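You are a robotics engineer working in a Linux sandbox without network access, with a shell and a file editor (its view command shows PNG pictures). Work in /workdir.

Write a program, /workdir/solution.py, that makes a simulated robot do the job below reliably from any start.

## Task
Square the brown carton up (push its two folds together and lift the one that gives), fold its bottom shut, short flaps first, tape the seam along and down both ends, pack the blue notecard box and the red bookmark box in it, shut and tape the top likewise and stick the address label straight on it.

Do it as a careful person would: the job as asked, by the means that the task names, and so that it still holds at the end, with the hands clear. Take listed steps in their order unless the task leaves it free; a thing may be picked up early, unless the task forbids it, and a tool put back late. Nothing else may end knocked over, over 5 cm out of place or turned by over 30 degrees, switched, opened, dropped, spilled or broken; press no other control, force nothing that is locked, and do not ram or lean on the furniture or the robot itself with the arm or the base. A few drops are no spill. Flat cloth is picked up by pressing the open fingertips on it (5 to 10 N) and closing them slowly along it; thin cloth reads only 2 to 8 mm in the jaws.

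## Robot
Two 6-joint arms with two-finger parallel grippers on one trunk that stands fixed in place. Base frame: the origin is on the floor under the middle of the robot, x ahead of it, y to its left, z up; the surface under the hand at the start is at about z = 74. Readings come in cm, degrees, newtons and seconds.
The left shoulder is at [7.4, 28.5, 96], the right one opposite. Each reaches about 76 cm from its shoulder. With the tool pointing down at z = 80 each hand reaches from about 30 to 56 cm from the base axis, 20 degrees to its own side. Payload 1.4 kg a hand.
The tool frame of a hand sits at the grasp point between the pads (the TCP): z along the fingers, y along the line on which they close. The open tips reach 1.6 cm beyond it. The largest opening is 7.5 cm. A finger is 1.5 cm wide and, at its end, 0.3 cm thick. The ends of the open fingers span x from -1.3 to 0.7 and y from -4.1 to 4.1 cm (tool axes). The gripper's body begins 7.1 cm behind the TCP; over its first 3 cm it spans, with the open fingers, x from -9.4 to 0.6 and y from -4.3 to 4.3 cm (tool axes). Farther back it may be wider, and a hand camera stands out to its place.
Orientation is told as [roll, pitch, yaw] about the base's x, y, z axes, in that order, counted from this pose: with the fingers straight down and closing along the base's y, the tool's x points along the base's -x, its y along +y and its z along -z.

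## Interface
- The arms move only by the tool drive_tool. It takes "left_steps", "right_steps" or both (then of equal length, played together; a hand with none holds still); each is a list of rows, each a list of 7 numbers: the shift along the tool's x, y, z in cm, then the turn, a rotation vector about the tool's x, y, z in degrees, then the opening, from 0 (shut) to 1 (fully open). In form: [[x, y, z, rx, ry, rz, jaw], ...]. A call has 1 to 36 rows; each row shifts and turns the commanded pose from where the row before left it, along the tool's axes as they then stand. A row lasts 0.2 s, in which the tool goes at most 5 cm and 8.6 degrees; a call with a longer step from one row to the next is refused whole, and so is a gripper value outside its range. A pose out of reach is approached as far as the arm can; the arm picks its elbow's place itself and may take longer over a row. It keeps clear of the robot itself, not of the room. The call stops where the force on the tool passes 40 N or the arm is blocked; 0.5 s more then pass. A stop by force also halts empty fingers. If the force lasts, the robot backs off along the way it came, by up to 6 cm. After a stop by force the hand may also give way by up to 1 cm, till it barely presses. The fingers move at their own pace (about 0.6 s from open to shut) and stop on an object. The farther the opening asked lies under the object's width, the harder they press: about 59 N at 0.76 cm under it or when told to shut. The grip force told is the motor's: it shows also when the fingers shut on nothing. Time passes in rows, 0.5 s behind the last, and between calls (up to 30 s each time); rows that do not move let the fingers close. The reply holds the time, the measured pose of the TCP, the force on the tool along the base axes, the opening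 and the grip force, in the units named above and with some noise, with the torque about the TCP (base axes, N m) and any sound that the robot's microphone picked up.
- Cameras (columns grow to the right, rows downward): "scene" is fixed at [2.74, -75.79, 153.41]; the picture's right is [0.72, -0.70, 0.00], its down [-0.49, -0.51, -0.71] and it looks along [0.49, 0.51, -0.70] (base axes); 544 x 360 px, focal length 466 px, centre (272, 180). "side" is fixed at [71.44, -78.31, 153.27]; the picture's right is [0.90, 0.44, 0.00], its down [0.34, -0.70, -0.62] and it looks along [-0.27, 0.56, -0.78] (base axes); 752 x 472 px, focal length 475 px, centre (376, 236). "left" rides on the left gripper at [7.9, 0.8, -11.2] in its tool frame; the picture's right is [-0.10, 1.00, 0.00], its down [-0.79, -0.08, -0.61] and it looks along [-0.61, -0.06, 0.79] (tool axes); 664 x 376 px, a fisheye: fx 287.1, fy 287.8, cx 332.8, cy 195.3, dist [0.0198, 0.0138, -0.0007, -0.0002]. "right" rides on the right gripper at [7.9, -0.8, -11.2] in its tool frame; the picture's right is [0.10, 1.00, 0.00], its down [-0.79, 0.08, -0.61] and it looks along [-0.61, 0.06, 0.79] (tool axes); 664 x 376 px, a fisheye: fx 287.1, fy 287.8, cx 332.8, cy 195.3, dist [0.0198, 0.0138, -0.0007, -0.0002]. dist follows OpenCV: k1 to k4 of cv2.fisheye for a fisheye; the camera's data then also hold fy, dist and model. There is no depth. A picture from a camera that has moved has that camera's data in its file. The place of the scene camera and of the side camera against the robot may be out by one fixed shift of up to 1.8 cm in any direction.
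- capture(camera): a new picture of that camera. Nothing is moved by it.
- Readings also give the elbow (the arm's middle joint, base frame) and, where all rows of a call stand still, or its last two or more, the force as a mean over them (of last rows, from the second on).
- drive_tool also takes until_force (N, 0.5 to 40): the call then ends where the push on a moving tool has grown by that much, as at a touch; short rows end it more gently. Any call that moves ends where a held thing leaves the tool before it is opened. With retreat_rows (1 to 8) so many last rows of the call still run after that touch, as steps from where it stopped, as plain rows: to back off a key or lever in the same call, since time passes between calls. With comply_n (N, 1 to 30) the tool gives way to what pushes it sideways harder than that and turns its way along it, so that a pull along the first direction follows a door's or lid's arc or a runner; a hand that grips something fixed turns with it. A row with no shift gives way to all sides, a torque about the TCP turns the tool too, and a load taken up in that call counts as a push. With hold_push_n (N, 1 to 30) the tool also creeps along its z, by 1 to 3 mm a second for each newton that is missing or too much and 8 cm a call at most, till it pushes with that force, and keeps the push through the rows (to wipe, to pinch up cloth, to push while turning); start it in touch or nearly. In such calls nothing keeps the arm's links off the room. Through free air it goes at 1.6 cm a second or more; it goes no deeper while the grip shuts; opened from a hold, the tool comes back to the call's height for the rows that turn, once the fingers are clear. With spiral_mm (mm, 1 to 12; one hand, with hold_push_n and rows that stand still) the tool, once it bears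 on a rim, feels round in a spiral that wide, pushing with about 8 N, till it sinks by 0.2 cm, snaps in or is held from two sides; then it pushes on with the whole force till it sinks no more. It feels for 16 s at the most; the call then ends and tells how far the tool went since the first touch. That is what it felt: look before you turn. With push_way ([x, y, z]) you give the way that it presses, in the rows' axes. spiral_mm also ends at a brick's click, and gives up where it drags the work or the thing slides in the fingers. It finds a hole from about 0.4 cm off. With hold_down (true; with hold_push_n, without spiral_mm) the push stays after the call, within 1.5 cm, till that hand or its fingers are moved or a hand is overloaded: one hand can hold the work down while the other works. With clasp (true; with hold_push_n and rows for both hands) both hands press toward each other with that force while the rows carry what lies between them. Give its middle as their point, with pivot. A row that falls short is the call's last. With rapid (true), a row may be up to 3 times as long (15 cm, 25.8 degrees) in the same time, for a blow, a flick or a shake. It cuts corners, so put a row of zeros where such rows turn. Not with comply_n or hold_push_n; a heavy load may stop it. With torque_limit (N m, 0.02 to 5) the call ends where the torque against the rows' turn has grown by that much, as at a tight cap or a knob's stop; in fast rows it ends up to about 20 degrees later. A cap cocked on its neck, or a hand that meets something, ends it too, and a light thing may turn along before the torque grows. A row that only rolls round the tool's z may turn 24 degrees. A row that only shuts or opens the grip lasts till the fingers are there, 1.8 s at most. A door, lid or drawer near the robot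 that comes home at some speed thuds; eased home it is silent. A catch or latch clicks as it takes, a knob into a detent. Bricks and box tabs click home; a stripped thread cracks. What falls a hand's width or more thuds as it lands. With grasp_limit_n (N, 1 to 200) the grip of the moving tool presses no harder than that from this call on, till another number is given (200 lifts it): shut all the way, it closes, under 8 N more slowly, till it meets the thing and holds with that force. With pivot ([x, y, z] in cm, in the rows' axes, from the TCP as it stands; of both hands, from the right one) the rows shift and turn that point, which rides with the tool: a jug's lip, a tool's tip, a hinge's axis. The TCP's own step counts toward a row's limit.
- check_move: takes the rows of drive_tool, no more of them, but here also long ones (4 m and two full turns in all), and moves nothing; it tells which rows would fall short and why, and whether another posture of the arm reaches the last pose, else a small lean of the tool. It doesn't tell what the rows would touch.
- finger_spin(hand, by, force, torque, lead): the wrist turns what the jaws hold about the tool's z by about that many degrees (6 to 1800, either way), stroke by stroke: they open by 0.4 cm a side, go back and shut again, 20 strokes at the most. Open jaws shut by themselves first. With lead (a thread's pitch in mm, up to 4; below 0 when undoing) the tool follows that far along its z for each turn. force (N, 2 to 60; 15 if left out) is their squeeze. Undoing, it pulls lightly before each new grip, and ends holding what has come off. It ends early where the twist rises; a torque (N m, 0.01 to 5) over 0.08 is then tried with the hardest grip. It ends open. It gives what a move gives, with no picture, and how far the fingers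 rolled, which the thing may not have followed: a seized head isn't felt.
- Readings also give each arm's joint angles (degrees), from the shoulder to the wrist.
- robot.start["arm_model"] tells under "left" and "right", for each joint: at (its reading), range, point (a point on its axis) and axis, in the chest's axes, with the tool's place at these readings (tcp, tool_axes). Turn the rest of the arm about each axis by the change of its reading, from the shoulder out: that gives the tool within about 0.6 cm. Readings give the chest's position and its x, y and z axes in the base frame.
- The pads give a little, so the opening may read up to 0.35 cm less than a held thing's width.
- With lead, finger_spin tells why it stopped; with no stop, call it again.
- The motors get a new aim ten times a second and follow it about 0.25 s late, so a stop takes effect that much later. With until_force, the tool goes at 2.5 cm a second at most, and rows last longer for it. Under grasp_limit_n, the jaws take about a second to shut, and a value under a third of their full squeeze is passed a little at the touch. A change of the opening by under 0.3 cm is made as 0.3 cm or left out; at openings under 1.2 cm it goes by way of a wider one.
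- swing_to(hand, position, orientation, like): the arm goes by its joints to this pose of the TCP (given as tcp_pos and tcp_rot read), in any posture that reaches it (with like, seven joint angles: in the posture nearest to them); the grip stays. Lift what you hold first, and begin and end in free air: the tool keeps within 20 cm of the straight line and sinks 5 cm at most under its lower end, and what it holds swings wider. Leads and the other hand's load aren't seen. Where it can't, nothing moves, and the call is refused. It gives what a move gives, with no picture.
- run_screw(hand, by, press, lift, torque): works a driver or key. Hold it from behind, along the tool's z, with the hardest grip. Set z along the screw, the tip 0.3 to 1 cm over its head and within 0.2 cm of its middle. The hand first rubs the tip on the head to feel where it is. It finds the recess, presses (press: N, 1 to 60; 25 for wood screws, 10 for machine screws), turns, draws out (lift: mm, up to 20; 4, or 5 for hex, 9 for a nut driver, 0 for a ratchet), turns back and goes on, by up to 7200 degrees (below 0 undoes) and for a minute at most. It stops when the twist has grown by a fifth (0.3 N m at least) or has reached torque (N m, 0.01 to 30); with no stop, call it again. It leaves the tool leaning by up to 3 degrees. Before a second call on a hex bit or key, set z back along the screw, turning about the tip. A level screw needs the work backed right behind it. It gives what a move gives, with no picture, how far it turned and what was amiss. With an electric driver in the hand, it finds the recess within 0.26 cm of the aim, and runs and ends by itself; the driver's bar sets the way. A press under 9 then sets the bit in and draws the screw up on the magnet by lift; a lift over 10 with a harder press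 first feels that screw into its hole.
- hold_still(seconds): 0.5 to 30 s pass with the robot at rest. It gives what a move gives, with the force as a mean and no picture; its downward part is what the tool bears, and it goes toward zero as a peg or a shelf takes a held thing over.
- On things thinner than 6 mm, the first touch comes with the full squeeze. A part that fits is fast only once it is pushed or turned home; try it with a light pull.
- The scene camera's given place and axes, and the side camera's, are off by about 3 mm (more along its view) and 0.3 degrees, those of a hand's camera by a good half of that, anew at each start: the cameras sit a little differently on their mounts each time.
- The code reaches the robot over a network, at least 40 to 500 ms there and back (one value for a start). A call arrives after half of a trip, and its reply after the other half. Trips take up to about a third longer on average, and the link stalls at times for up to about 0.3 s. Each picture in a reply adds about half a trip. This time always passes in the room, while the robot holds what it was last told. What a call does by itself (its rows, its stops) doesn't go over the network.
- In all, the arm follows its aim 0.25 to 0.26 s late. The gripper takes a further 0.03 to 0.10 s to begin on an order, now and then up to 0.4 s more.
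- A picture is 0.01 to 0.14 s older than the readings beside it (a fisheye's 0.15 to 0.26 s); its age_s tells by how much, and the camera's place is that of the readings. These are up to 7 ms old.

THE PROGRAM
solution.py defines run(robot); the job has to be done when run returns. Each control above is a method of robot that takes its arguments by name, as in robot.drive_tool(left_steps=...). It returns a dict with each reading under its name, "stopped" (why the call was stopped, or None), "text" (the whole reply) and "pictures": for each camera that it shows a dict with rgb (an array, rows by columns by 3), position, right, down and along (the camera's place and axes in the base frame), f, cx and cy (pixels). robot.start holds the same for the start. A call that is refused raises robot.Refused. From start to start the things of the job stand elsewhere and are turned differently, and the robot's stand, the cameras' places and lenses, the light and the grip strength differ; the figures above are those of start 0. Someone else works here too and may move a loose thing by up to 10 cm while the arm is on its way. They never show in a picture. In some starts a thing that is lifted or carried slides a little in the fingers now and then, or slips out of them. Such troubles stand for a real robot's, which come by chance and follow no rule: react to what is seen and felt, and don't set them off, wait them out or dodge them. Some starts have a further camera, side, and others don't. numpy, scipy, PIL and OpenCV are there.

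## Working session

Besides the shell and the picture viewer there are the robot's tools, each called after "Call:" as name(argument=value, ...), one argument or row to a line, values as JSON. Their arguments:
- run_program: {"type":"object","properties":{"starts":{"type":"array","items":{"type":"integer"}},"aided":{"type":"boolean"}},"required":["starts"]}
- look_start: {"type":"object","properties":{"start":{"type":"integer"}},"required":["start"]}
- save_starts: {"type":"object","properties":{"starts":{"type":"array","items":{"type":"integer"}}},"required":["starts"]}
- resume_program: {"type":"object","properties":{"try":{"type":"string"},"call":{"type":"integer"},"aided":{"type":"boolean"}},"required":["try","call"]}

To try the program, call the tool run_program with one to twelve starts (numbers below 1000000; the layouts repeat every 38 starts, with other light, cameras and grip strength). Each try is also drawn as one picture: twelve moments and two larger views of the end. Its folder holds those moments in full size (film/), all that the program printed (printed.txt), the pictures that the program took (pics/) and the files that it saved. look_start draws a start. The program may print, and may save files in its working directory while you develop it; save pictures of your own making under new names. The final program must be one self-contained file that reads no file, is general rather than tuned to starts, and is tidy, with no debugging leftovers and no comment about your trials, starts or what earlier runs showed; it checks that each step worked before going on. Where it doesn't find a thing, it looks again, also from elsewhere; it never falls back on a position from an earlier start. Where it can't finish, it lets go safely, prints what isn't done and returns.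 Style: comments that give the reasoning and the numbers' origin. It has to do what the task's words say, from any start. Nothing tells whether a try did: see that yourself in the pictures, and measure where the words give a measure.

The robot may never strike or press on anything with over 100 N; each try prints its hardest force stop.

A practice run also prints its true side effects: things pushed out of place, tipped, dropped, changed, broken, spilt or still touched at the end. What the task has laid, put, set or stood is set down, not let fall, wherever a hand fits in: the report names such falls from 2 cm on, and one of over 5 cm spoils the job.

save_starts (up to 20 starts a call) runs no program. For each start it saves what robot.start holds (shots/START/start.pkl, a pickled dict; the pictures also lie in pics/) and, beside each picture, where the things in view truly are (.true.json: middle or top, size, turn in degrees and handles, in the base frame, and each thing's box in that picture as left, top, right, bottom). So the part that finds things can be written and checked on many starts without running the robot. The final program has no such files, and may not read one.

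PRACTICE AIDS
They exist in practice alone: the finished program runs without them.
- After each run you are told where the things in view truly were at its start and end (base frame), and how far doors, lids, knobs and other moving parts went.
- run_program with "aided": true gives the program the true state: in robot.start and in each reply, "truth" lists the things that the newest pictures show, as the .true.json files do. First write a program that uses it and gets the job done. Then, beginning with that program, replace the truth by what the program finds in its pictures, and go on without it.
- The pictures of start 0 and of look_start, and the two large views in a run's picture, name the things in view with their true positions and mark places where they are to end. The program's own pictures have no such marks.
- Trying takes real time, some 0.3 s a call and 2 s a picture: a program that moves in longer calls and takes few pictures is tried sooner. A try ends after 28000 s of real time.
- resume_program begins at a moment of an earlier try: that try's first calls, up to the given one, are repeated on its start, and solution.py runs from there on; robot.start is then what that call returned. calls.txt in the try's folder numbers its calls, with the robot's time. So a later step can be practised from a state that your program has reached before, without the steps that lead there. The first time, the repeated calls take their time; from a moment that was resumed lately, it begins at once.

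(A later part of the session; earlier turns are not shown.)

View /workdir/v/a.png

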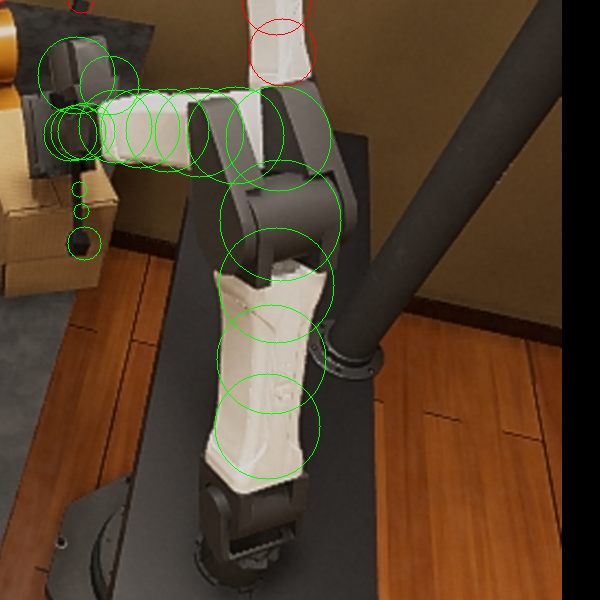

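```bash
cd /workdir && wc -l src/* && cat src/70_tape.py
```

```text
   108 src/00_head.py
   399 src/10_arm.py
   205 src/20_eyes.py
   284 src/30_shapes.py
   352 src/40_room.py
   286 src/50_carry.py
   254 src/60_square.py
   255 src/65_flaps.py
   164 src/70_tape.py
   104 src/75_turn.py
    79 src/77_pack.py
   160 src/80_label.py
   169 src/90_job.py
  2819 total


# ---------------------------------------------------------------- taping

# In the gun's frame: the roller that presses the tape on.
ROLLER, ROLLER_RADIUS = vec(14.25, -5.15, 0), 1.1
# From the carton's middle to the roller's, when it runs on an end wall.
ON_WALL = (LENGTH + CARD) / 2 + ROLLER_RADIUS


def gun_on(carton, along, up, lean):
    """The gun with its roller so far along and above the seam's middle, its handle leaning ahead."""
    d = level(carton.yaw)
    nose, back = -Z * cos(lean) - d * sin(lean), Z * sin(lean) - d * cos(lean)
    turn = np.c_[nose, back, cross(nose, back)]
    return replace(GUN, place=top_of(carton) + along * d + up * Z - turn @ ROLLER, turn=turn)


def rolling(carton, grip, steps):
    """Aims for steps of: along, up, lean, push along, push down."""
    return [grip.aim(gun_on(carton, along, up, lean), 0, ahead * level(carton.yaw) - down * Z, ROLLER)
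            for along, up, lean, ahead, down in steps]


# The tape sticks from about 3.5 N on, and the joints' friction takes 1.5 N of each push. Round an edge
# the roller goes through the air; if it skips 5 cm of the way, the strip breaks off.
AT_THE_WALL = (-ON_WALL, -5, -35)
UP_THE_WALL = ((*AT_THE_WALL, 5.5, 0), (-ON_WALL, -2.2, -30, 5.5, 0))
ONTO_THE_TOP = ((-ON_WALL, -1.5, -25, 2, 0), (-ON_WALL, 1.3, -15, 0, -1), (-9.6, 1.3, -5, 0, 0), (-9.6, 1.1, 0, 0, 7),
                (-4, 1.1, 10, 1, 7))
NEAR_THE_EDGE = 9.5
ALONG_THE_TOP = ((2, 1.1, 25, 1, 8), (8, 1.1, 42, 1, 8), (NEAR_THE_EDGE, 1.1, 46, 1, 7))
DOWN_THE_WALL = ((10, 1.1, 48, 0, 1), (12.2, 1.1, 48, 0.5, 0), (12.2, -1.9, 48, 0, 1), (ON_WALL, -1.9, 48, -5, 2),
                 (ON_WALL, -4, 48, -5, 2), (ON_WALL, -5.5, 48, -5, 2))
CUTTING = ((ON_WALL, -5.5, 40, -5, 0), (ON_WALL, -5.5, 32, -5, 0), (13.5, -5.5, 25, -3, 0), (16, -4, 25, 0, 0))
# A free length of 10 cm tears off at the blade.
TEARING = ((15, 7, 25, 0, 0),)
BEFORE_THE_WALL = (-16, -5, -35, 0, 0)
# Back over the carton, not past it: beside it the table may end.
GOING_BACK = ((15, 4, 25, 0, 0), (8, 4, 25, 0, 0), (0, 4, 15, 0, 0), (-9, 4, -5, 0, 0), (-15, 3, -20, 0, 0),
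              (-16, -1, -30, 0, 0), BEFORE_THE_WALL)
TAPE_RUN = UP_THE_WALL + ONTO_THE_TOP + ALONG_THE_TOP + DOWN_THE_WALL + CUTTING + TEARING + GOING_BACK


def steadying(carton, hold, force=0.0):
    """The shut left fingers on the far flap, clear of the tape, against the gun's push on the last wall."""
    along, towards, tilt, roll = hold
    return tips_at(top_of(carton) + carton.turn @ vec(along, -5.3, 0.1), pointing(towards, tilt, roll), 0, -force * Z)


HOLDS = list(product((5, 2, -2), (-105, -90), (72, 60), (-80, -45, 0)))
HOLDING_FORCE = 13
ACROSS_SEAM = (180, 50)


def hold_for(work, carton):
    """The best way for the left hand to steady the carton while the gun passes, and the room left."""
    arms, load = work.arms, TAPING.load(GUN)
    way = rolling(carton, TAPING, ALONG_THE_TOP + DOWN_THE_WALL + CUTTING + GOING_BACK)
    gun_arm = arms.commanded_balls("right", way, load)

    def rate(hold):
        steady = steadying(carton, hold, HOLDING_FORCE)
        yield slack(arms.joints("left", steady.shifted(4 * Z))) - 2
        yield work.ease(replace(carton, upper=SHUT), without=[GUN.name], loads={"right": load}, right=way, left=steady)
        # The robot lets the right fingers come no nearer than 5.2 cm to the left elbow.
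        yield gap_between(arms.commanded_balls("left", [steady]), gun_arm).min() - 5.2

    return roomiest(HOLDS, rate, 2.7)


def roll_on(work, grip, steps, holding):
    """Take the gun through the steps while the left hand takes up its push. Returns what was heard."""
    arms, d = work.arms, level(work.carton.yaw)
    arms.heard = ""
    # One call a step: the arms then catch up with their aims, and the roller cuts no corners.
    for aim in rolling(work.carton, grip, steps):
        arms.move(step=1, turn=4, right=aim, left=replace(holding, force=holding.force - 0.5 * (aim.force @ d) * d))
    return arms.heard


def roller_along(work, grip):
    gun = grip.held(GUN, work.arms.measured("right"))
    return (gun.place + gun.turn @ ROLLER - work.carton.place) @ level(work.carton.yaw)


def follow_wall(work, grip):
    """The push may have slid the carton along; the roller shows where its wall now is."""
    work.note(work.carton.slid((roller_along(work, grip) + ON_WALL) * level(work.carton.yaw)))


def lay_tape(work, grip, pressing, hold):
    """Lay one strip from end wall to end wall. Tape that sticks and unwinds is heard to rip."""
    arms = work.arms
    # Only the table's friction, a quarter of this force at worst, holds the carton against the roller.
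    pressing = replace(pressing, force=-22 * Z)
    for push in (5.5, 7):
        heard = roll_on(work, grip, [(*AT_THE_WALL, force, 0) for force in (1, push)], pressing)
        follow_wall(work, grip)
        if "rip" in heard:
            break
    roll_on(work, grip, UP_THE_WALL, pressing)
    follow_wall(work, grip)
    roll_on(work, grip, ONTO_THE_TOP, pressing)
    # From here on the tape holds the flaps down, and the left hand makes way for the gun.
    arms.move(left=[replace(pressing, force=np.zeros(3)), pressing.backed(6)])
    beside, steady = steadying(work.carton, hold), steadying(work.carton, hold, HOLDING_FORCE)
    work.travel(GUN.name, left=beside.shifted(4 * Z))
    arms.move(step=1, left=[beside, steady])
    roll_on(work, grip, ALONG_THE_TOP, steady)
    # The tape's pull holds the soft arm back by up to a centimetre.
    lag = np.clip(NEAR_THE_EDGE - roller_along(work, grip), 0, 1.2)
    roll_on(work, grip, [(NEAR_THE_EDGE + lag, *ALONG_THE_TOP[-1][1:]), *DOWN_THE_WALL], steady)
    if "snap" not in roll_on(work, grip, CUTTING, steady):
        roll_on(work, grip, TEARING, steady)
    back = rolling(work.carton, grip, GOING_BACK)
    arms.move(right=back, left=[beside] + [beside.backed(3).shifted(2 * Z)] * (len(back) - 1))


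def tape_seam(work):
    arms, hold = work.arms, hold_for(work, work.carton)[0]
    open_on, pressing = on_both_longs(work.carton, ACROSS_SEAM, 4, 35, 0), shutting(work.carton, ACROSS_SEAM, 4)
    grip = pick(work, "right", GUN.name, lambda gun: TAPING)
    work.travel(left=open_on.shifted(5 * Z))
    arms.move(step=1, left=[open_on, *pressing])
    work.note(replace(work.carton, upper=SHUT))
    parked, (ready,) = work.things[GUN.name], rolling(work.carton, grip, [BEFORE_THE_WALL])
    arms.move(step=1, right=grip.aim(parked).shifted(LOW * Z))
    carry(work, "right", GUN.name, skimming(work, "right", GUN, grip, grip.aim(parked), ready))
    grip = seated(work, "right", GUN, grip)
    lay_tape(work, grip, pressing[-1], hold)
    carry(work, "right", GUN.name, skimming(work, "right", GUN, grip, grip.aim(parked), arms.aim["right"])[::-1])
    put(work, "right", parked, seated(work, "right", GUN, grip))


def bare_share(views, middle, way, steps):
    """The share of those steps along a face's middle line at which there is seen to be no tape.

    Against the card beside it, the tape is redder by 0.25 and yellower by 0.6 in log colour; where it
    glares it is pinker by 0.15 instead. Pixels that are overexposed or whiter than the card tell nothing.
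    """
    across = np.arange(-6, 6.1, 0.25)
    points = middle + steps[:, None, None] * way[0] + across[:, None] * cross(*way)
    votes = np.zeros(len(steps))
    for view in views:
        colours, free = view.sample(points)
        hues, sides = -np.diff(tint_and_light(colours)[0], axis=-1), free & (np.abs(across) > 4)
        sharpness = (unit(view.place - middle) @ way[1] - 0.25) * view.focal[0] / np.linalg.norm(view.place - middle)
        if sharpness > 0 and sides.sum() > 10:
            redder, yellower = np.moveaxis(hues - np.median(hues[sides], axis=0), -1, 0)
            taped = (redder > 0.08) | (yellower > 0.25) | (redder - yellower > 0.09)
            vote = np.where(taped, 2, -1.0 * (colours.max(axis=-1) < 245) * (yellower > -0.12))
            votes += sharpness * (vote * free)[:, np.abs(across) < 0.8].sum(axis=1)
    return (votes < 0).mean()


def gaps_in_tape(work):
    """The shares that lack tape: of the seam, and of the first 4 cm down each end wall."""
    carton, top, d = work.carton, top_of(work.carton), level(work.carton.yaw)
    ends = [(top + out * (LENGTH + CARD) / 2, out) for out in (d, -d)]
    views = [view for hand, (edge, out) in zip(HANDS, ends) for view in work.look_at(hand, edge, 20, (45, 60), out)]
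    views += work.picture(*work.eyes.fixed)
    return [bare_share(views, top, (d, Z), np.arange(-10, 10, 0.25)),
            *(bare_share(views, edge, (-Z, out), np.arange(1.2, 4, 0.2)) for edge, out in ends)]
```

```bash
cd /workdir && cat src/90_job.py
```

```text
# ---------------------------------------------------------------- the job

def free_hands(work):
    """After a mishap: put back what a hand still carries, let go of all else, and draw the hands back."""
    arms = work.arms
    for hand in HANDS:
        now, (thing, grip) = arms.measured(hand), work.carried.get(hand, (None, None))
        if thing and abs(arms.width(hand) - grip.width) < 0.7:
            now.jaw = 0
        else:
            if thing:
                fallen = grip.held(thing, now)
                work.note(laid(thing, *fallen.place[:2], fallen.yaw))
            work.unload(hand)
            now.jaw = min(1, now.jaw + 0.2) if arms.width(hand) > 0.1 else 0
            arms.move(options={"grasp_limit_n": 200}, **{hand: now})
        ways = (now.backed(back).shifted(up * Z) for back, up in ((5, 3), (0, 7), (5, 0), (2, 1), (0, 0)))
        arms.move(step=1.5, **{hand: next((aim for aim in ways if slack(arms.joints(hand, aim)) > 1), now)})
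    for hand in sorted(HANDS, key=work.carried.__contains__):
        if hand in work.carried:
            thing, grip = work.carried[hand]
            work.travel(thing.name, **{hand: grip.aim(thing).shifted(5 * Z)})
            put(work, hand, thing, seated(work, hand, thing, grip))
        work.rest(hand)


def recover(work):
    """Free the hands, and look for what they had carried."""
    carried = [(hand, thing.name) for hand, (thing, _) in work.carried.items()]
    free_hands(work)
    for hand, name in carried:
        # The carton is light and may have been knocked aside.
        work.inspect()
        work.look_for(hand, name)


def persist(work, step, *arguments, tries=5):
    """Each step goes by where things were last seen, so after a mishap it is simply taken again."""
    for done in range(tries):
        try:
            if done:
                recover(work)
            return step(work, *arguments)
        except Failed as failure:
            if done == tries - 1:
                raise
            print(f"Trying again: {failure}")


def attempt(work, action, *arguments):
    """For an action that is followed by a look at the carton, which shows what a mishap has left."""
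    try:
        action(work, *arguments)
    except Failed as failure:
        print(f"Looking again: {failure}")
        free_hands(work)


def square(work):
    for push in (17, 24):
        attempt(work, bring_flat)
        attempt(work, square_up, push)
        if work.inspect(corner=12, otherwise=[opened(work.carton, FLAT)]).corner > 65:
            return
    raise Failed("the carton does not stay open")


def closing_spots(work):
    return product(work.edge + np.arange(10, 30, 2), range(-26, -3, 2), (130, 124, 118, 135))


def rooms_to_tape(work, carton):
    yield work.ease(replace(carton, upper=SHUT), without=[GUN.name], loads={"right": TAPING.load(GUN)},
                    right=rolling(carton, TAPING, TAPE_RUN))
    yield hold_for(work, carton)[1] - 0.7


def closing_place(work, also, on_flaps):
    """A place for the standing carton at which it can be folded and taped."""
    def rate(carton):
        shut, taping = replace(carton, upper=SHUT), rooms_to_tape(work, carton)
        yield 2 * work.over_table(carton.box().corners()) + 2
        yield work.gap_round(carton, GUN.name)
        yield next(taping)
        yield work.ease(shut, right=on_both_shorts(carton)) + 1
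        yield from (short_style(work, hand, carton, carton)[1] for hand in HANDS)
        yield from (long_style(work, carton, hand)[1] + 0.5 * (hand == "right") for hand in HANDS)
        yield from taping
        if on_flaps:
            yield from (clasp_style(work, hand, [shut])[1] + 1.5 for hand in HANDS)
        yield from also(carton)

    usual = standing_carton((41 if on_flaps else 44, -17), 130, on_flaps)
    return choose_place("close the carton", usual, closing_spots(work), rate)


def erect(work, place_for):
    lying = work.carton
    attempt(work, stand_up, place_for)
    check(work.inspect(corner=12, otherwise=[lying]).turn[2, 2] > 0.9, "the carton does not stand")


def close_shorts(work, on_flaps):
    found = work.carton
    goal = found if on_flaps else closing_place(work, lambda place: [work.passage(sliding(found, place))], False)
    attempt(work, fold_shorts, goal)
    # From above, a flap inside the carton shows its angle only to some 20 degrees.
    felt, seen = work.carton.upper, work.inspect(corner=8, flaps=(8, 8, 3, 3)).upper
    upper = np.where(np.abs(seen - felt) < (35, 35, 0, 0), felt, seen)
    check(work.note(replace(work.carton, upper=upper)).upper[:2].min() > 65, "the short flaps have not gone in")


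def close_longs(work):
    attempt(work, fold_longs)
    folded = [replace(work.carton, upper=AJAR * (1, 1, *which)) for which in ((1, 1), (1, 0), (0, 1))]
    check(work.inspect(flaps=(2, 2, 6, 6), otherwise=folded).upper[2:].min() > 25, "a long flap has sprung back")


def tape(work):
    for strips in range(4):
        ready_gun(work)
        if work.carton.upper[NEAR] > 80:
            work.inspect()
            if max(gaps_in_tape(work)) < 0.15:
                return
            # Without the tape the flaps may have risen again.
            work.note(replace(work.carton, upper=AJAR))
        check(strips < 3, "the tape does not stick")
        if least(rooms_to_tape(work, work.carton)) <= NO_ROOM:
            # The carton has been pushed away from its place.
            attempt(work, slide, "tape the carton", closing_spots(work), partial(rooms_to_tape, work))
        tape_seam(work)


STEPS = (("finding the things", survey),
         ("moving the tape gun aside", clear_gun),
         ("making room", clear_goods),
         ("squaring the carton up", square),
         ("standing it bottom up", erect, partial(closing_place, on_flaps=True)),
         ("folding the bottom's short flaps", close_shorts, True),
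         ("folding the bottom's long flaps", close_longs),
         ("taping the bottom", tape),
         ("tipping the carton over", lay_down),
         ("standing it upright", erect, packing_place),
         *((f"packing the {good.name}", pack, good) for good in GOODS),
         ("folding the top's short flaps", close_shorts, False),
         ("folding the top's long flaps", close_longs),
         ("taping the top", tape),
         ("sticking the label on", stick_label),
         ("pressing the label down", press_label),
         ("putting the tape gun back", return_gun),
         ("checking the label", check_label))


def run(robot):
    work = Work(robot)
    for done, (_, step, *arguments) in enumerate(STEPS):
        try:
            persist(work, step, *arguments)
        except Exception as failure:
            # Whatever it was, the hands still have to let go.
            print(f"Stopped: {failure}. Not done: {', '.join(what for what, *_ in STEPS[done:])}.")
            break
    try:
        free_hands(work)
    except (Failed, robot.Refused) as failure:
        print(f"The hands are not clear: {failure}.")
```

```bash
cd /workdir && cat src/00_head.py src/10_arm.py
```

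```text
"""Square a flat carton up, close and tape its bottom, pack it, close and tape its top, label it.

Lengths are in cm, angles in degrees, forces in N, all in the robot's base frame.
"""
import re
from contextlib import suppress
from copy import copy
from dataclasses import dataclass, field, replace
from functools import cached_property, lru_cache, partial
from itertools import combinations, product

import cv2
import numpy as np
from scipy.optimize import least_squares
from scipy.spatial.transform import Rotation

X, Y, Z = np.eye(3)
HANDS = ("left", "right")
TABLE = 74.0


class Failed(Exception):
    """A step did not work; the message says what was missing."""


class Slipped(Failed):
    """What a hand carried has left its fingers."""


# ---------------------------------------------------------------- geometry

def vec(*values):
    return np.array(values if len(values) > 1 else values[0], float)


def unit(v):
    return vec(v) / np.linalg.norm(v)


def cross(a, b):
    """As numpy's, which is slow for the many small arrays that the planning goes through."""
    return a[..., (1, 2, 0)] * b[..., (2, 0, 1)] - a[..., (2, 0, 1)] * b[..., (1, 2, 0)]


def sin(degrees):
    return np.sin(np.radians(degrees))


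def cos(degrees):
    return np.cos(np.radians(degrees))


def wrap(degrees, period=360):
    return (degrees + period / 2) % period - period / 2


def heading(v):
    return np.degrees(np.arctan2(v[1], v[0]))


def level(degrees):
    """The level direction with that heading."""
    return vec(cos(degrees), sin(degrees), 0)


def turned(turn):
    """The matrix of a rotation vector given in degrees."""
    return Rotation.from_rotvec(vec(turn), degrees=True).as_matrix()


def turn_of(matrix):
    return Rotation.from_matrix(matrix).as_rotvec(degrees=True)


def axes(z, x):
    """Tool axes with z along the fingers and x as near to the given x as can be."""
    z = unit(z)
    x = unit(x - z * (z @ x))
    return np.c_[x, cross(z, x), z]


DOWN = np.diag([-1.0, 1.0, -1.0])


def pointing(towards, tilt, roll=0):
    """Fingers tilted from straight down towards a heading; at roll 0 the camera is behind them."""
    return turned(Z * towards) @ turned(-Y * tilt) @ DOWN @ turned(Z * roll)


@dataclass
class Box:
    centre: np.ndarray
    axes: np.ndarray
    half: np.ndarray

    def distance(self, points):
        out = np.abs((points - self.centre) @ self.axes) - self.half
        return np.linalg.norm(np.maximum(out, 0), axis=-1) + np.minimum(out.max(axis=-1), 0)

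    def corners(self):
        signs = vec([(x, y, z) for x in (-1, 1) for y in (-1, 1) for z in (-1, 1)])
        return self.centre + (signs * self.half) @ self.axes.T


def on_table(place, yaw, size):
    return Box(vec(place[0], place[1], TABLE + size[2] / 2), turned(Z * yaw), vec(size) / 2)


# ---------------------------------------------------------------- the arms

# Lengths and limits as robot.start["arm_model"] gives them. The joints are counted alike for
# both arms: heading, shoulder, elbow, wrist pitch, wrist yaw (0 = straight), roll.
UPPER_ARM, FOREARM, ELBOW_SET, WRIST_LINK = 26.4, 25.23, 13.76, 7.42
TCP_FROM_WRIST = vec(4.46, 0, 16.6)
LOWEST = vec(-140, -88, 15, -88, -88, -118)
HIGHEST = vec(140, 118, 175, 88, 88, 118)
# N cm per degree: how far the joints trail their command under a load.
STIFFNESS = vec(140, 140, 140, 18, 18, 18)
# Beyond that, gears and links give by this share more, which the readings do not show.
UNREAD_GIVE = 0.046
TIP = vec(0, 0, 1.6)
OPENING = 7.5
# The beam that carries the arms, and the mast on it.
TRUNK = (Box(vec(0, 0, 84), np.eye(3), vec(15, 45, 5)), Box(vec(-6, 0, 130), np.eye(3), vec(4, 4, 45)))


@dataclass
class Mount:
    """Where an arm's shoulder stands, how it leans, and by how much each joint's reading is off."""
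    place: np.ndarray
    turn: np.ndarray = field(default_factory=lambda: np.eye(3))
    offsets: np.ndarray = field(default_factory=lambda: np.zeros(6))


# What the robot believes of itself; its readings and commands are in these terms.
BELIEVED = {"left": Mount(vec(6, 30, 96)), "right": Mount(vec(6, -30, 96))}


def joints_for(mount, place, turn):
    """The joint angles for one pose of the TCP or a whole array of them."""
    x, y, height = ((place - turn @ TCP_FROM_WRIST - mount.place) @ mount.turn).T
    swing, turn = np.arctan2(y, x), mount.turn.T @ turn
    # The tool's axes by their parts outwards from the shoulder, sideways and up.
    out = turn[..., 0, :].T * np.cos(swing) + turn[..., 1, :].T * np.sin(swing)
    side = turn[..., 1, :].T * np.cos(swing) - turn[..., 0, :].T * np.sin(swing)
    up = turn[..., 2, :].T
    pitch, yaw = np.arctan2(out[2], -up[2]), np.arcsin(np.clip(side[2], -1, 1))
    back = -out * np.cos(pitch) - up * np.sin(pitch)
    reach, height = np.hypot(x, y) - 2 - WRIST_LINK * np.sin(pitch), height + WRIST_LINK * np.cos(pitch)
    span = (reach ** 2 + height ** 2 - UPPER_ARM ** 2 - FOREARM ** 2) / (2 * UPPER_ARM * FOREARM)
    bend = np.arccos(np.clip(span, -1, 1))
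    lean = np.arctan2(reach, height) - np.arctan2(FOREARM * np.sin(bend), UPPER_ARM + FOREARM * np.cos(bend))
    q = np.degrees([swing, lean, bend, np.pi - pitch - lean - bend, yaw, np.arctan2(-back[1], back[0])])
    return q.T + vec(0, 0, ELBOW_SET, -ELBOW_SET, 0, 0) - mount.offsets


def slack(q):
    """Degrees left to the nearest joint limit; below 0 the pose is out of reach."""
    return np.minimum(q - LOWEST, HIGHEST - q).min(axis=-1)


class Posture:
    """Where the links are, for one set of joint angles or a whole array of them."""

    def __init__(self, mount, q):
        a = np.moveaxis(q + mount.offsets, -1, 0)[..., None]
        ahead, left, up = mount.turn.T
        out = ahead * cos(a[0]) + left * sin(a[0])
        side = cross(up, out)

        def in_plane(from_up):
            return out * sin(from_up) + up * cos(from_up)

        self.root = mount.place
        self.shoulder = mount.place + 2 * out
        self.elbow = self.shoulder + UPPER_ARM * in_plane(a[1])
        self.forearm_root = self.elbow + 6 * in_plane(a[1] + a[2] - 90)
        self.knuckle = self.elbow + FOREARM * in_plane(a[1] + a[2] - ELBOW_SET)
        link = in_plane(a[1] + a[2] + a[3])
        self.front = in_plane(a[1] + a[2] + a[3] - 90)
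        self.wrist = self.knuckle + WRIST_LINK * link
        z = link * cos(a[4]) + side * sin(a[4])
        x = -self.front * cos(a[5]) - cross(z, self.front) * sin(a[5])
        self.turn = np.stack([x, cross(z, x), z], axis=-1)
        self.place = self.wrist + self.turn @ TCP_FROM_WRIST
        self.joint_axes = (up, side, side, side, self.front, z)

    def torques(self, force, point):
        pivots = (self.root, self.shoulder, self.elbow, self.knuckle, self.wrist, self.wrist)
        return vec([axis @ cross(point - pivot, force) for axis, pivot in zip(self.joint_axes, pivots)])

    def sag(self):
        """How far the arm's own weight turns each joint without its reading showing it."""
        weights = ((13, (self.shoulder + self.elbow) / 2, 2), (12, (self.elbow + self.knuckle) / 2, 3),
                   (4, self.wrist, 4), (10, self.wrist + self.turn @ vec(1, 0, 5), 6))
        torque = sum(self.torques(-weight * Z, point) * (np.arange(6) < joints)
                     for weight, point, joints in weights)
        return UNREAD_GIVE * torque / STIFFNESS

    def balls(self, in_hand):
        """Centres and radii of balls that fill the arm; in_hand lists those of the tool."""
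        links = [(self.shoulder + (self.elbow - self.shoulder) * k, 4.5) for k in (0.3, 0.55, 0.8, 1)]
        links += [(self.forearm_root + (self.knuckle - self.forearm_root) * k, 3.8)
                  for k in np.linspace(0, 1, 6)]
        links += [(self.wrist + 6 * self.front, 4.3), (self.knuckle + 4 * self.front, 3)]
        held = self.place[..., None, :] + in_hand[:, :3] @ np.swapaxes(self.turn, -1, -2)
        centres = np.concatenate([np.stack([c for c, _ in links], axis=-2), held], axis=-2)
        return centres, np.r_[[r for _, r in links], in_hand[:, 3]]


@lru_cache
def hand_balls(jaw):
    """The gripper as balls (x, y, z, radius in the tool frame): wedge fingers, body, camera."""
    gap = jaw * OPENING / 2
    balls = [(-4.46, 0, z, 3.2) for z in (-11, -14, -17)]
    balls += [(2, 0, -12.5, 1), (4.5, 0, -12.5, 1), (8.3, 0, -12.6, 2.1)]
    balls += [(x, y, -8.6, 1.9) for x in (-7.9, -4.4, -0.9) for y in (-2.8, 2.8)]
    balls += [(x, y, -7.7, 0.8) for x in (-8.8, -6.1, -2.7, 0) for y in (-3.7, 3.7)]
    for s in (-1, 1):
        balls += [(-0.2, s * (gap + 0.15), 0.9, 0.7), (-0.6, s * (gap + 0.3), -0.8, 1.1)]
        balls += [(x, s * (0.8 * gap + 0.5), -3, 1.3) for x in (-0.6, -2.6)]
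        balls += [(x, s * (0.6 * gap + 0.9), -5.6, 1.5) for x in (-0.8, -4.4)]
    return vec(balls)


# So many of an arm's balls come before those of the fingers.
ABOVE_FINGERS = 32


def gaps_to(balls, boxes):
    """The gap to each part of the trunk and to each box."""
    centres, radii = balls
    # The first two balls, next to the shoulder, always lie close to the trunk.
    gaps = [(box.distance(centres[..., 2:, :]) - radii[2:]).min(axis=-1) for box in TRUNK]
    return vec(gaps + [(box.distance(centres) - radii).min(axis=-1) for box in boxes])


def gap_between(first, second):
    apart = np.linalg.norm(first[0][..., None, :] - second[0][..., None, :, :], axis=-1)
    return (apart - first[1][:, None] - second[1]).min(axis=(-1, -2))


def other_than(hand):
    return HANDS[hand == "left"]


@dataclass
class Aim:
    """A pose for the TCP, the jaws' opening, and a force to exert through a point in the tool's frame."""
    place: np.ndarray
    turn: np.ndarray
    jaw: float = None
    force: np.ndarray = field(default_factory=lambda: np.zeros(3))
    contact: np.ndarray = field(default_factory=TIP.copy)

    def shifted(self, by):
        return replace(self, place=self.place + by)

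    def backed(self, by):
        return Aim(self.place - by * self.turn[:, 2], self.turn, self.jaw)

    def lifted(self, by):
        """Open fingers leave a thing upwards, unless one of them is under it."""
        return self.shifted(by * Z) if abs(self.turn[2, 1]) < 0.4 else self.backed(by)

    def towards(self, other, k):
        return Aim(self.place + k * (other.place - self.place),
                   self.turn @ turned(k * turn_of(self.turn.T @ other.turn)),
                   other.jaw, self.force + k * (other.force - self.force), other.contact)

    @property
    def tip(self):
        return self.place + self.turn @ TIP


def tips_at(point, turn, jaw=None, force=(0, 0, 0)):
    return Aim(point - turn @ TIP, turn, jaw, vec(force))


@dataclass
class Load:
    """What a hand carries, in its tool frame."""
    weight: float = 0.0
    centre: np.ndarray = field(default_factory=lambda: np.zeros(3))
    balls: np.ndarray = field(default_factory=lambda: np.zeros((0, 4)))


class Arms:
    """Moves the arms to absolute poses, allowing for their softness and keeping clear of things."""

    def __init__(self, robot):
        self.robot = robot
        self.reply = robot.start
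        self.mount = dict(BELIEVED)
        self.load = {hand: Load() for hand in HANDS}
        self.command = {hand: self.reading(hand) for hand in HANDS}
        self.aim = {hand: self.measured(hand) for hand in HANDS}
        self.random = np.random.default_rng(0)
        self.heard = ""
        # Hands whose command is known only roughly, as the robot has cut their rows short.
        self.adrift = set()

    def reading(self, hand):
        turn = Rotation.from_euler("xyz", self.reply[hand + "_tcp_rot"], degrees=True).as_matrix()
        return Aim(vec(self.reply[hand + "_tcp_pos"]), turn @ DOWN, min(1.0, self.width(hand) / OPENING))

    def bent_joints(self, hand, reading):
        """The joint angles behind a reading, with what they give unseen under weight and load."""
        q, commanded = (joints_for(BELIEVED[hand], a.place, a.turn) for a in (reading, self.command[hand]))
        return q + Posture(BELIEVED[hand], q).sag() + UNREAD_GIVE * (q - commanded)

    def measured(self, hand):
        """Where the tool truly is."""
        reading = self.reading(hand)
        posture = Posture(self.mount[hand], self.bent_joints(hand, reading))
        return Aim(posture.place, posture.turn, reading.jaw)

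    def width(self, hand):
        return max(0.0, self.reply[hand + "_grip_width"])

    def joints(self, hand, aim=None):
        """The joint angles for an aim, the present one if none is given, or for a list of them."""
        aim = aim or self.aim[hand]
        if isinstance(aim, list):
            aim = Aim(vec([one.place for one in aim]), vec([one.turn for one in aim]))
        return joints_for(self.mount[hand], aim.place, aim.turn)

    def command_for(self, hand, aim, load=None):
        """The joints are springs: to exert a force, command them that far beyond the pose."""
        q = self.joints(hand, aim)
        # A joint that stops a few degrees short does less harm than a move that is given up halfway.
        if slack(q) < -7:
            raise Failed(f"the {hand} hand cannot reach {aim.place.round()}")
        posture, load = Posture(self.mount[hand], q), load or self.load[hand]
        torque = posture.torques(aim.force, aim.place + aim.turn @ aim.contact)
        torque += posture.torques(load.weight * Z, aim.place + aim.turn @ load.centre)
        q = q - posture.sag() + (1 + UNREAD_GIVE) * torque / STIFFNESS
        posture = Posture(BELIEVED[hand], np.clip(q, LOWEST + 1.5, HIGHEST - 1.5))
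        return Aim(posture.place, posture.turn, aim.jaw)

    def move(self, step=2.0, turn=6.0, options=None, **ways):
        """Run through lists of aims, one list a hand, together; False if the robot stopped early."""
        ways = {hand: way if isinstance(way, list) else [way] for hand, way in ways.items()}
        rows = {hand: [] for hand in ways}
        last = {hand: (self.aim[hand], self.command[hand]) for hand in ways}
        for aims in zip(*ways.values()):
            new, count = {}, 1
            for hand, aim in zip(ways, aims):
                aim = replace(aim, jaw=last[hand][0].jaw) if aim.jaw is None else aim
                new[hand] = (aim, self.command_for(hand, aim))
                before, after = last[hand][1], new[hand][1]
                count = max(count, np.linalg.norm(after.place - before.place) / step,
                            np.linalg.norm(turn_of(before.turn.T @ after.turn)) / turn)
            count = int(np.ceil(count - 1e-6))
            for hand in ways:
                rows[hand] += [tuple(a.towards(b, k / count) for a, b in zip(last[hand], new[hand]))
                               for k in range(1, count + 1)]
            last = new
        for first in range(0, len(rows[hand]), 36):
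            pressing = {other: aim for other, aim in self.aim.items() if other not in ways and aim.force.any()}
            if self.send({hand: r[first:first + 36] for hand, r in rows.items()}, options or {}):
                continue
            stop = self.reply["stopped"] or ""
            if "left the tool" not in stop:
                return False
            if any(self.load[hand].weight for hand in ways if hand in stop or len(ways) == 1):
                raise Slipped(stop)
            # The robot also says so when card that lay between open fingers moves away.
            row = re.search(r"row (\d+)", stop)
            done = min(first + (int(row[1]) if row else 36), len(rows[hand]) - 1)
            ways = {hand: [aim for aim, _ in r[done:]] for hand, r in rows.items()}
            return self.move(step, turn, options, **ways, **{h: [aim] * len(ways[hand]) for h, aim in pressing.items()})
        return True

    def send(self, rows, options):
        steps = {}
        for hand, pairs in rows.items():
            steps[hand + "_steps"] = []
            for aim, command in pairs:
                before = self.command[hand]
                row = [*((command.place - before.place) @ before.turn),
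                       *turn_of(before.turn.T @ command.turn), command.jaw]
                steps[hand + "_steps"].append([float(v) for v in row])
                self.aim[hand], self.command[hand] = aim, command
        self.reply = self.robot.drive_tool(**steps, **options)
        self.heard += str(self.reply.get("heard") or "")
        self.adrift |= {hand for hand in rows if any(key.startswith(hand + " hand out of reach") for key in self.reply)}
        if self.reply["stopped"]:
            # After a stop the robot counts its rows from where the tools stand.
            self.adrift = set(HANDS)
            for hand in HANDS:
                self.command[hand] = replace(self.reading(hand), jaw=self.aim[hand].jaw)
                self.aim[hand] = replace(self.measured(hand), jaw=self.aim[hand].jaw)
        return not self.reply["stopped"]

    def anchor(self, hand):
        """Rows are relative, so an error in the command would stay. In free air, give it absolutely."""
        command = self.command[hand]
        angles = Rotation.from_matrix(command.turn @ DOWN).as_euler("xyz", degrees=True)
        with suppress(self.robot.Refused):
            self.reply = self.robot.swing_to(hand=hand, position=command.place.tolist(), orientation=angles.tolist(),
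                                             like=self.reply[hand + "_joint angles"])
            self.adrift.discard(hand)

    def grip(self, hand, jaw, **options):
        """Open or shut the jaws and return what they then hold."""
        self.move(options=options, **{hand: replace(self.aim[hand], jaw=jaw)})
        return self.width(hand)

    def balls(self, hand, q, jaw=None, load=None):
        in_hand = hand_balls(self.aim[hand].jaw if jaw is None else jaw)
        return Posture(self.mount[hand], q).balls(np.r_[in_hand, (load or self.load[hand]).balls])

    def commanded_balls(self, hand, way, load=None):
        """The arm along a way as the robot sees it when it keeps its arms apart: at its commands."""
        commands = [self.command_for(hand, aim, load) for aim in way]
        q = joints_for(BELIEVED[hand], vec([one.place for one in commands]), vec([one.turn for one in commands]))
        return Posture(BELIEVED[hand], q).balls(hand_balls(0))

    def gaps(self, hand, q, boxes, jaw=None):
        """The gaps between that arm, at joint angles q, and the trunk, the boxes and its twin."""
        balls, other = self.balls(hand, q, jaw), other_than(hand)
        return np.r_[gaps_to(balls, boxes), [gap_between(balls, self.balls(other, self.joints(other)))]]

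    def clearance(self, hand, q, boxes, jaw=None):
        return self.gaps(hand, q, boxes, jaw).min(axis=0)

    def ease(self, boxes, touched=(), loads=None, **ways):
        """The room in cm that the ways would leave; 4 degrees of a joint or 0.5 cm of reach count as 1.

        The fingers and their load may meet the touched boxes, and the hand come 2 cm closer to them.
        """
        room, balls = np.inf, []
        for hand, way in ways.items():
            way = way if isinstance(way, list) else [way]
            q = self.joints(hand, way)
            unreached = (UPPER_ARM + FOREARM) * (1 - cos((q[:, 2].min() - ELBOW_SET) / 2))
            room = min(room, slack(q).min() / 4, 2 * unreached)
            if room < 0:
                return room - 5
            centres, radii = self.balls(hand, q, max(aim.jaw or 0 for aim in way), (loads or {}).get(hand))
            balls.append((centres, radii))
            room = min(room, gaps_to(balls[-1], boxes).min(),
                       gaps_to((centres[:, :ABOVE_FINGERS], radii[:ABOVE_FINGERS] - 2), touched).min())
        return min(room, gap_between(*balls).min()) if len(balls) == 2 else room

    def route(self, hand, goal, boxes, jaw, margin):
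        """Joint-space corners of a short way to the goal that keeps the margin, or None."""
        start = self.joints(hand)
        lever = vec(1, 1, 0.8, 0.5, 0.45, 0.3)
        ends = [(q, self.gaps(hand, q, boxes, jaw)[:, None] - 0.3) for q in (start, goal)]

        def length(a, b):
            return np.linalg.norm((a - b) * lever, axis=-1)

        def free(a, b):
            q = np.linspace(a, b, int(length(a, b) / 2.5) + 2)
            # Close to its ends the way may pass each thing as closely as they do.
            need = np.min([gaps + 0.12 * length(q, end) for end, gaps in ends], axis=0)
            return (self.gaps(hand, q, boxes, jaw) >= np.minimum(need, margin)).all()

        if free(start, goal):
            return [start, goal]
        for spread in (15, 30, 45):
            mix = self.random.uniform(-0.1, 1.1, (400, 1))
            via = start + mix * (goal - start) + self.random.normal(0, spread, (400, 6))
            via = via[slack(via) > 6]
            via = via[self.clearance(hand, via, boxes, jaw) > margin]
            via = via[np.argsort(length(via, start) + length(via, goal))][:70]
            near, far = [], []
            for q in via:
                from_start, to_goal = free(start, q), free(q, goal)
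                if from_start and to_goal:
                    return [start, q, goal]
                near += [q] * bool(from_start)
                far += [q] * bool(to_goal)
            pairs = sorted(((a, b) for a in near for b in far),
                           key=lambda p: length(start, p[0]) + length(*p) + length(p[1], goal))
            for a, b in pairs[:80]:
                if free(a, b):
                    return [start, a, b, goal]
        return None

    def travel(self, hand, aim, boxes):
        """Go through free air to the aim."""
        goal = self.joints(hand, aim)
        if slack(goal) < 0:
            raise Failed(f"the {hand} hand cannot reach {aim.place.round()}")
        jaw = self.aim[hand].jaw if aim.jaw is None else aim.jaw
        widest = max(jaw, self.aim[hand].jaw)
        for _ in range(3):
            # The tool cuts corners and trails its command by up to 2 cm in a quick move.
            corners = self.route(hand, goal, boxes, widest, 3) or self.route(hand, goal, boxes, widest, 1)
            if corners is None:
                break
            q = np.concatenate([np.linspace(a, b, 2 * int(np.abs(a - b).max() / 4) + 3)[1:]
                                for a, b in zip(corners, corners[1:])])
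            # A row for every 4 degrees of a joint, and close to things for every 2.
            kept = (np.arange(len(q)) % 2 == 1) | (self.clearance(hand, q, boxes, widest) < 4.5)
            posture = Posture(self.mount[hand], q[kept])
            if self.move(step=4.5, turn=8.4, **{hand: [Aim(p, t, jaw) for p, t in zip(posture.place, posture.turn)]}):
                if hand in self.adrift or np.linalg.norm(self.measured(hand).place - aim.place) > 1.5:
                    self.anchor(hand)
                return
        raise Failed(f"the {hand} hand finds no free way to {aim.place.round()}")
```

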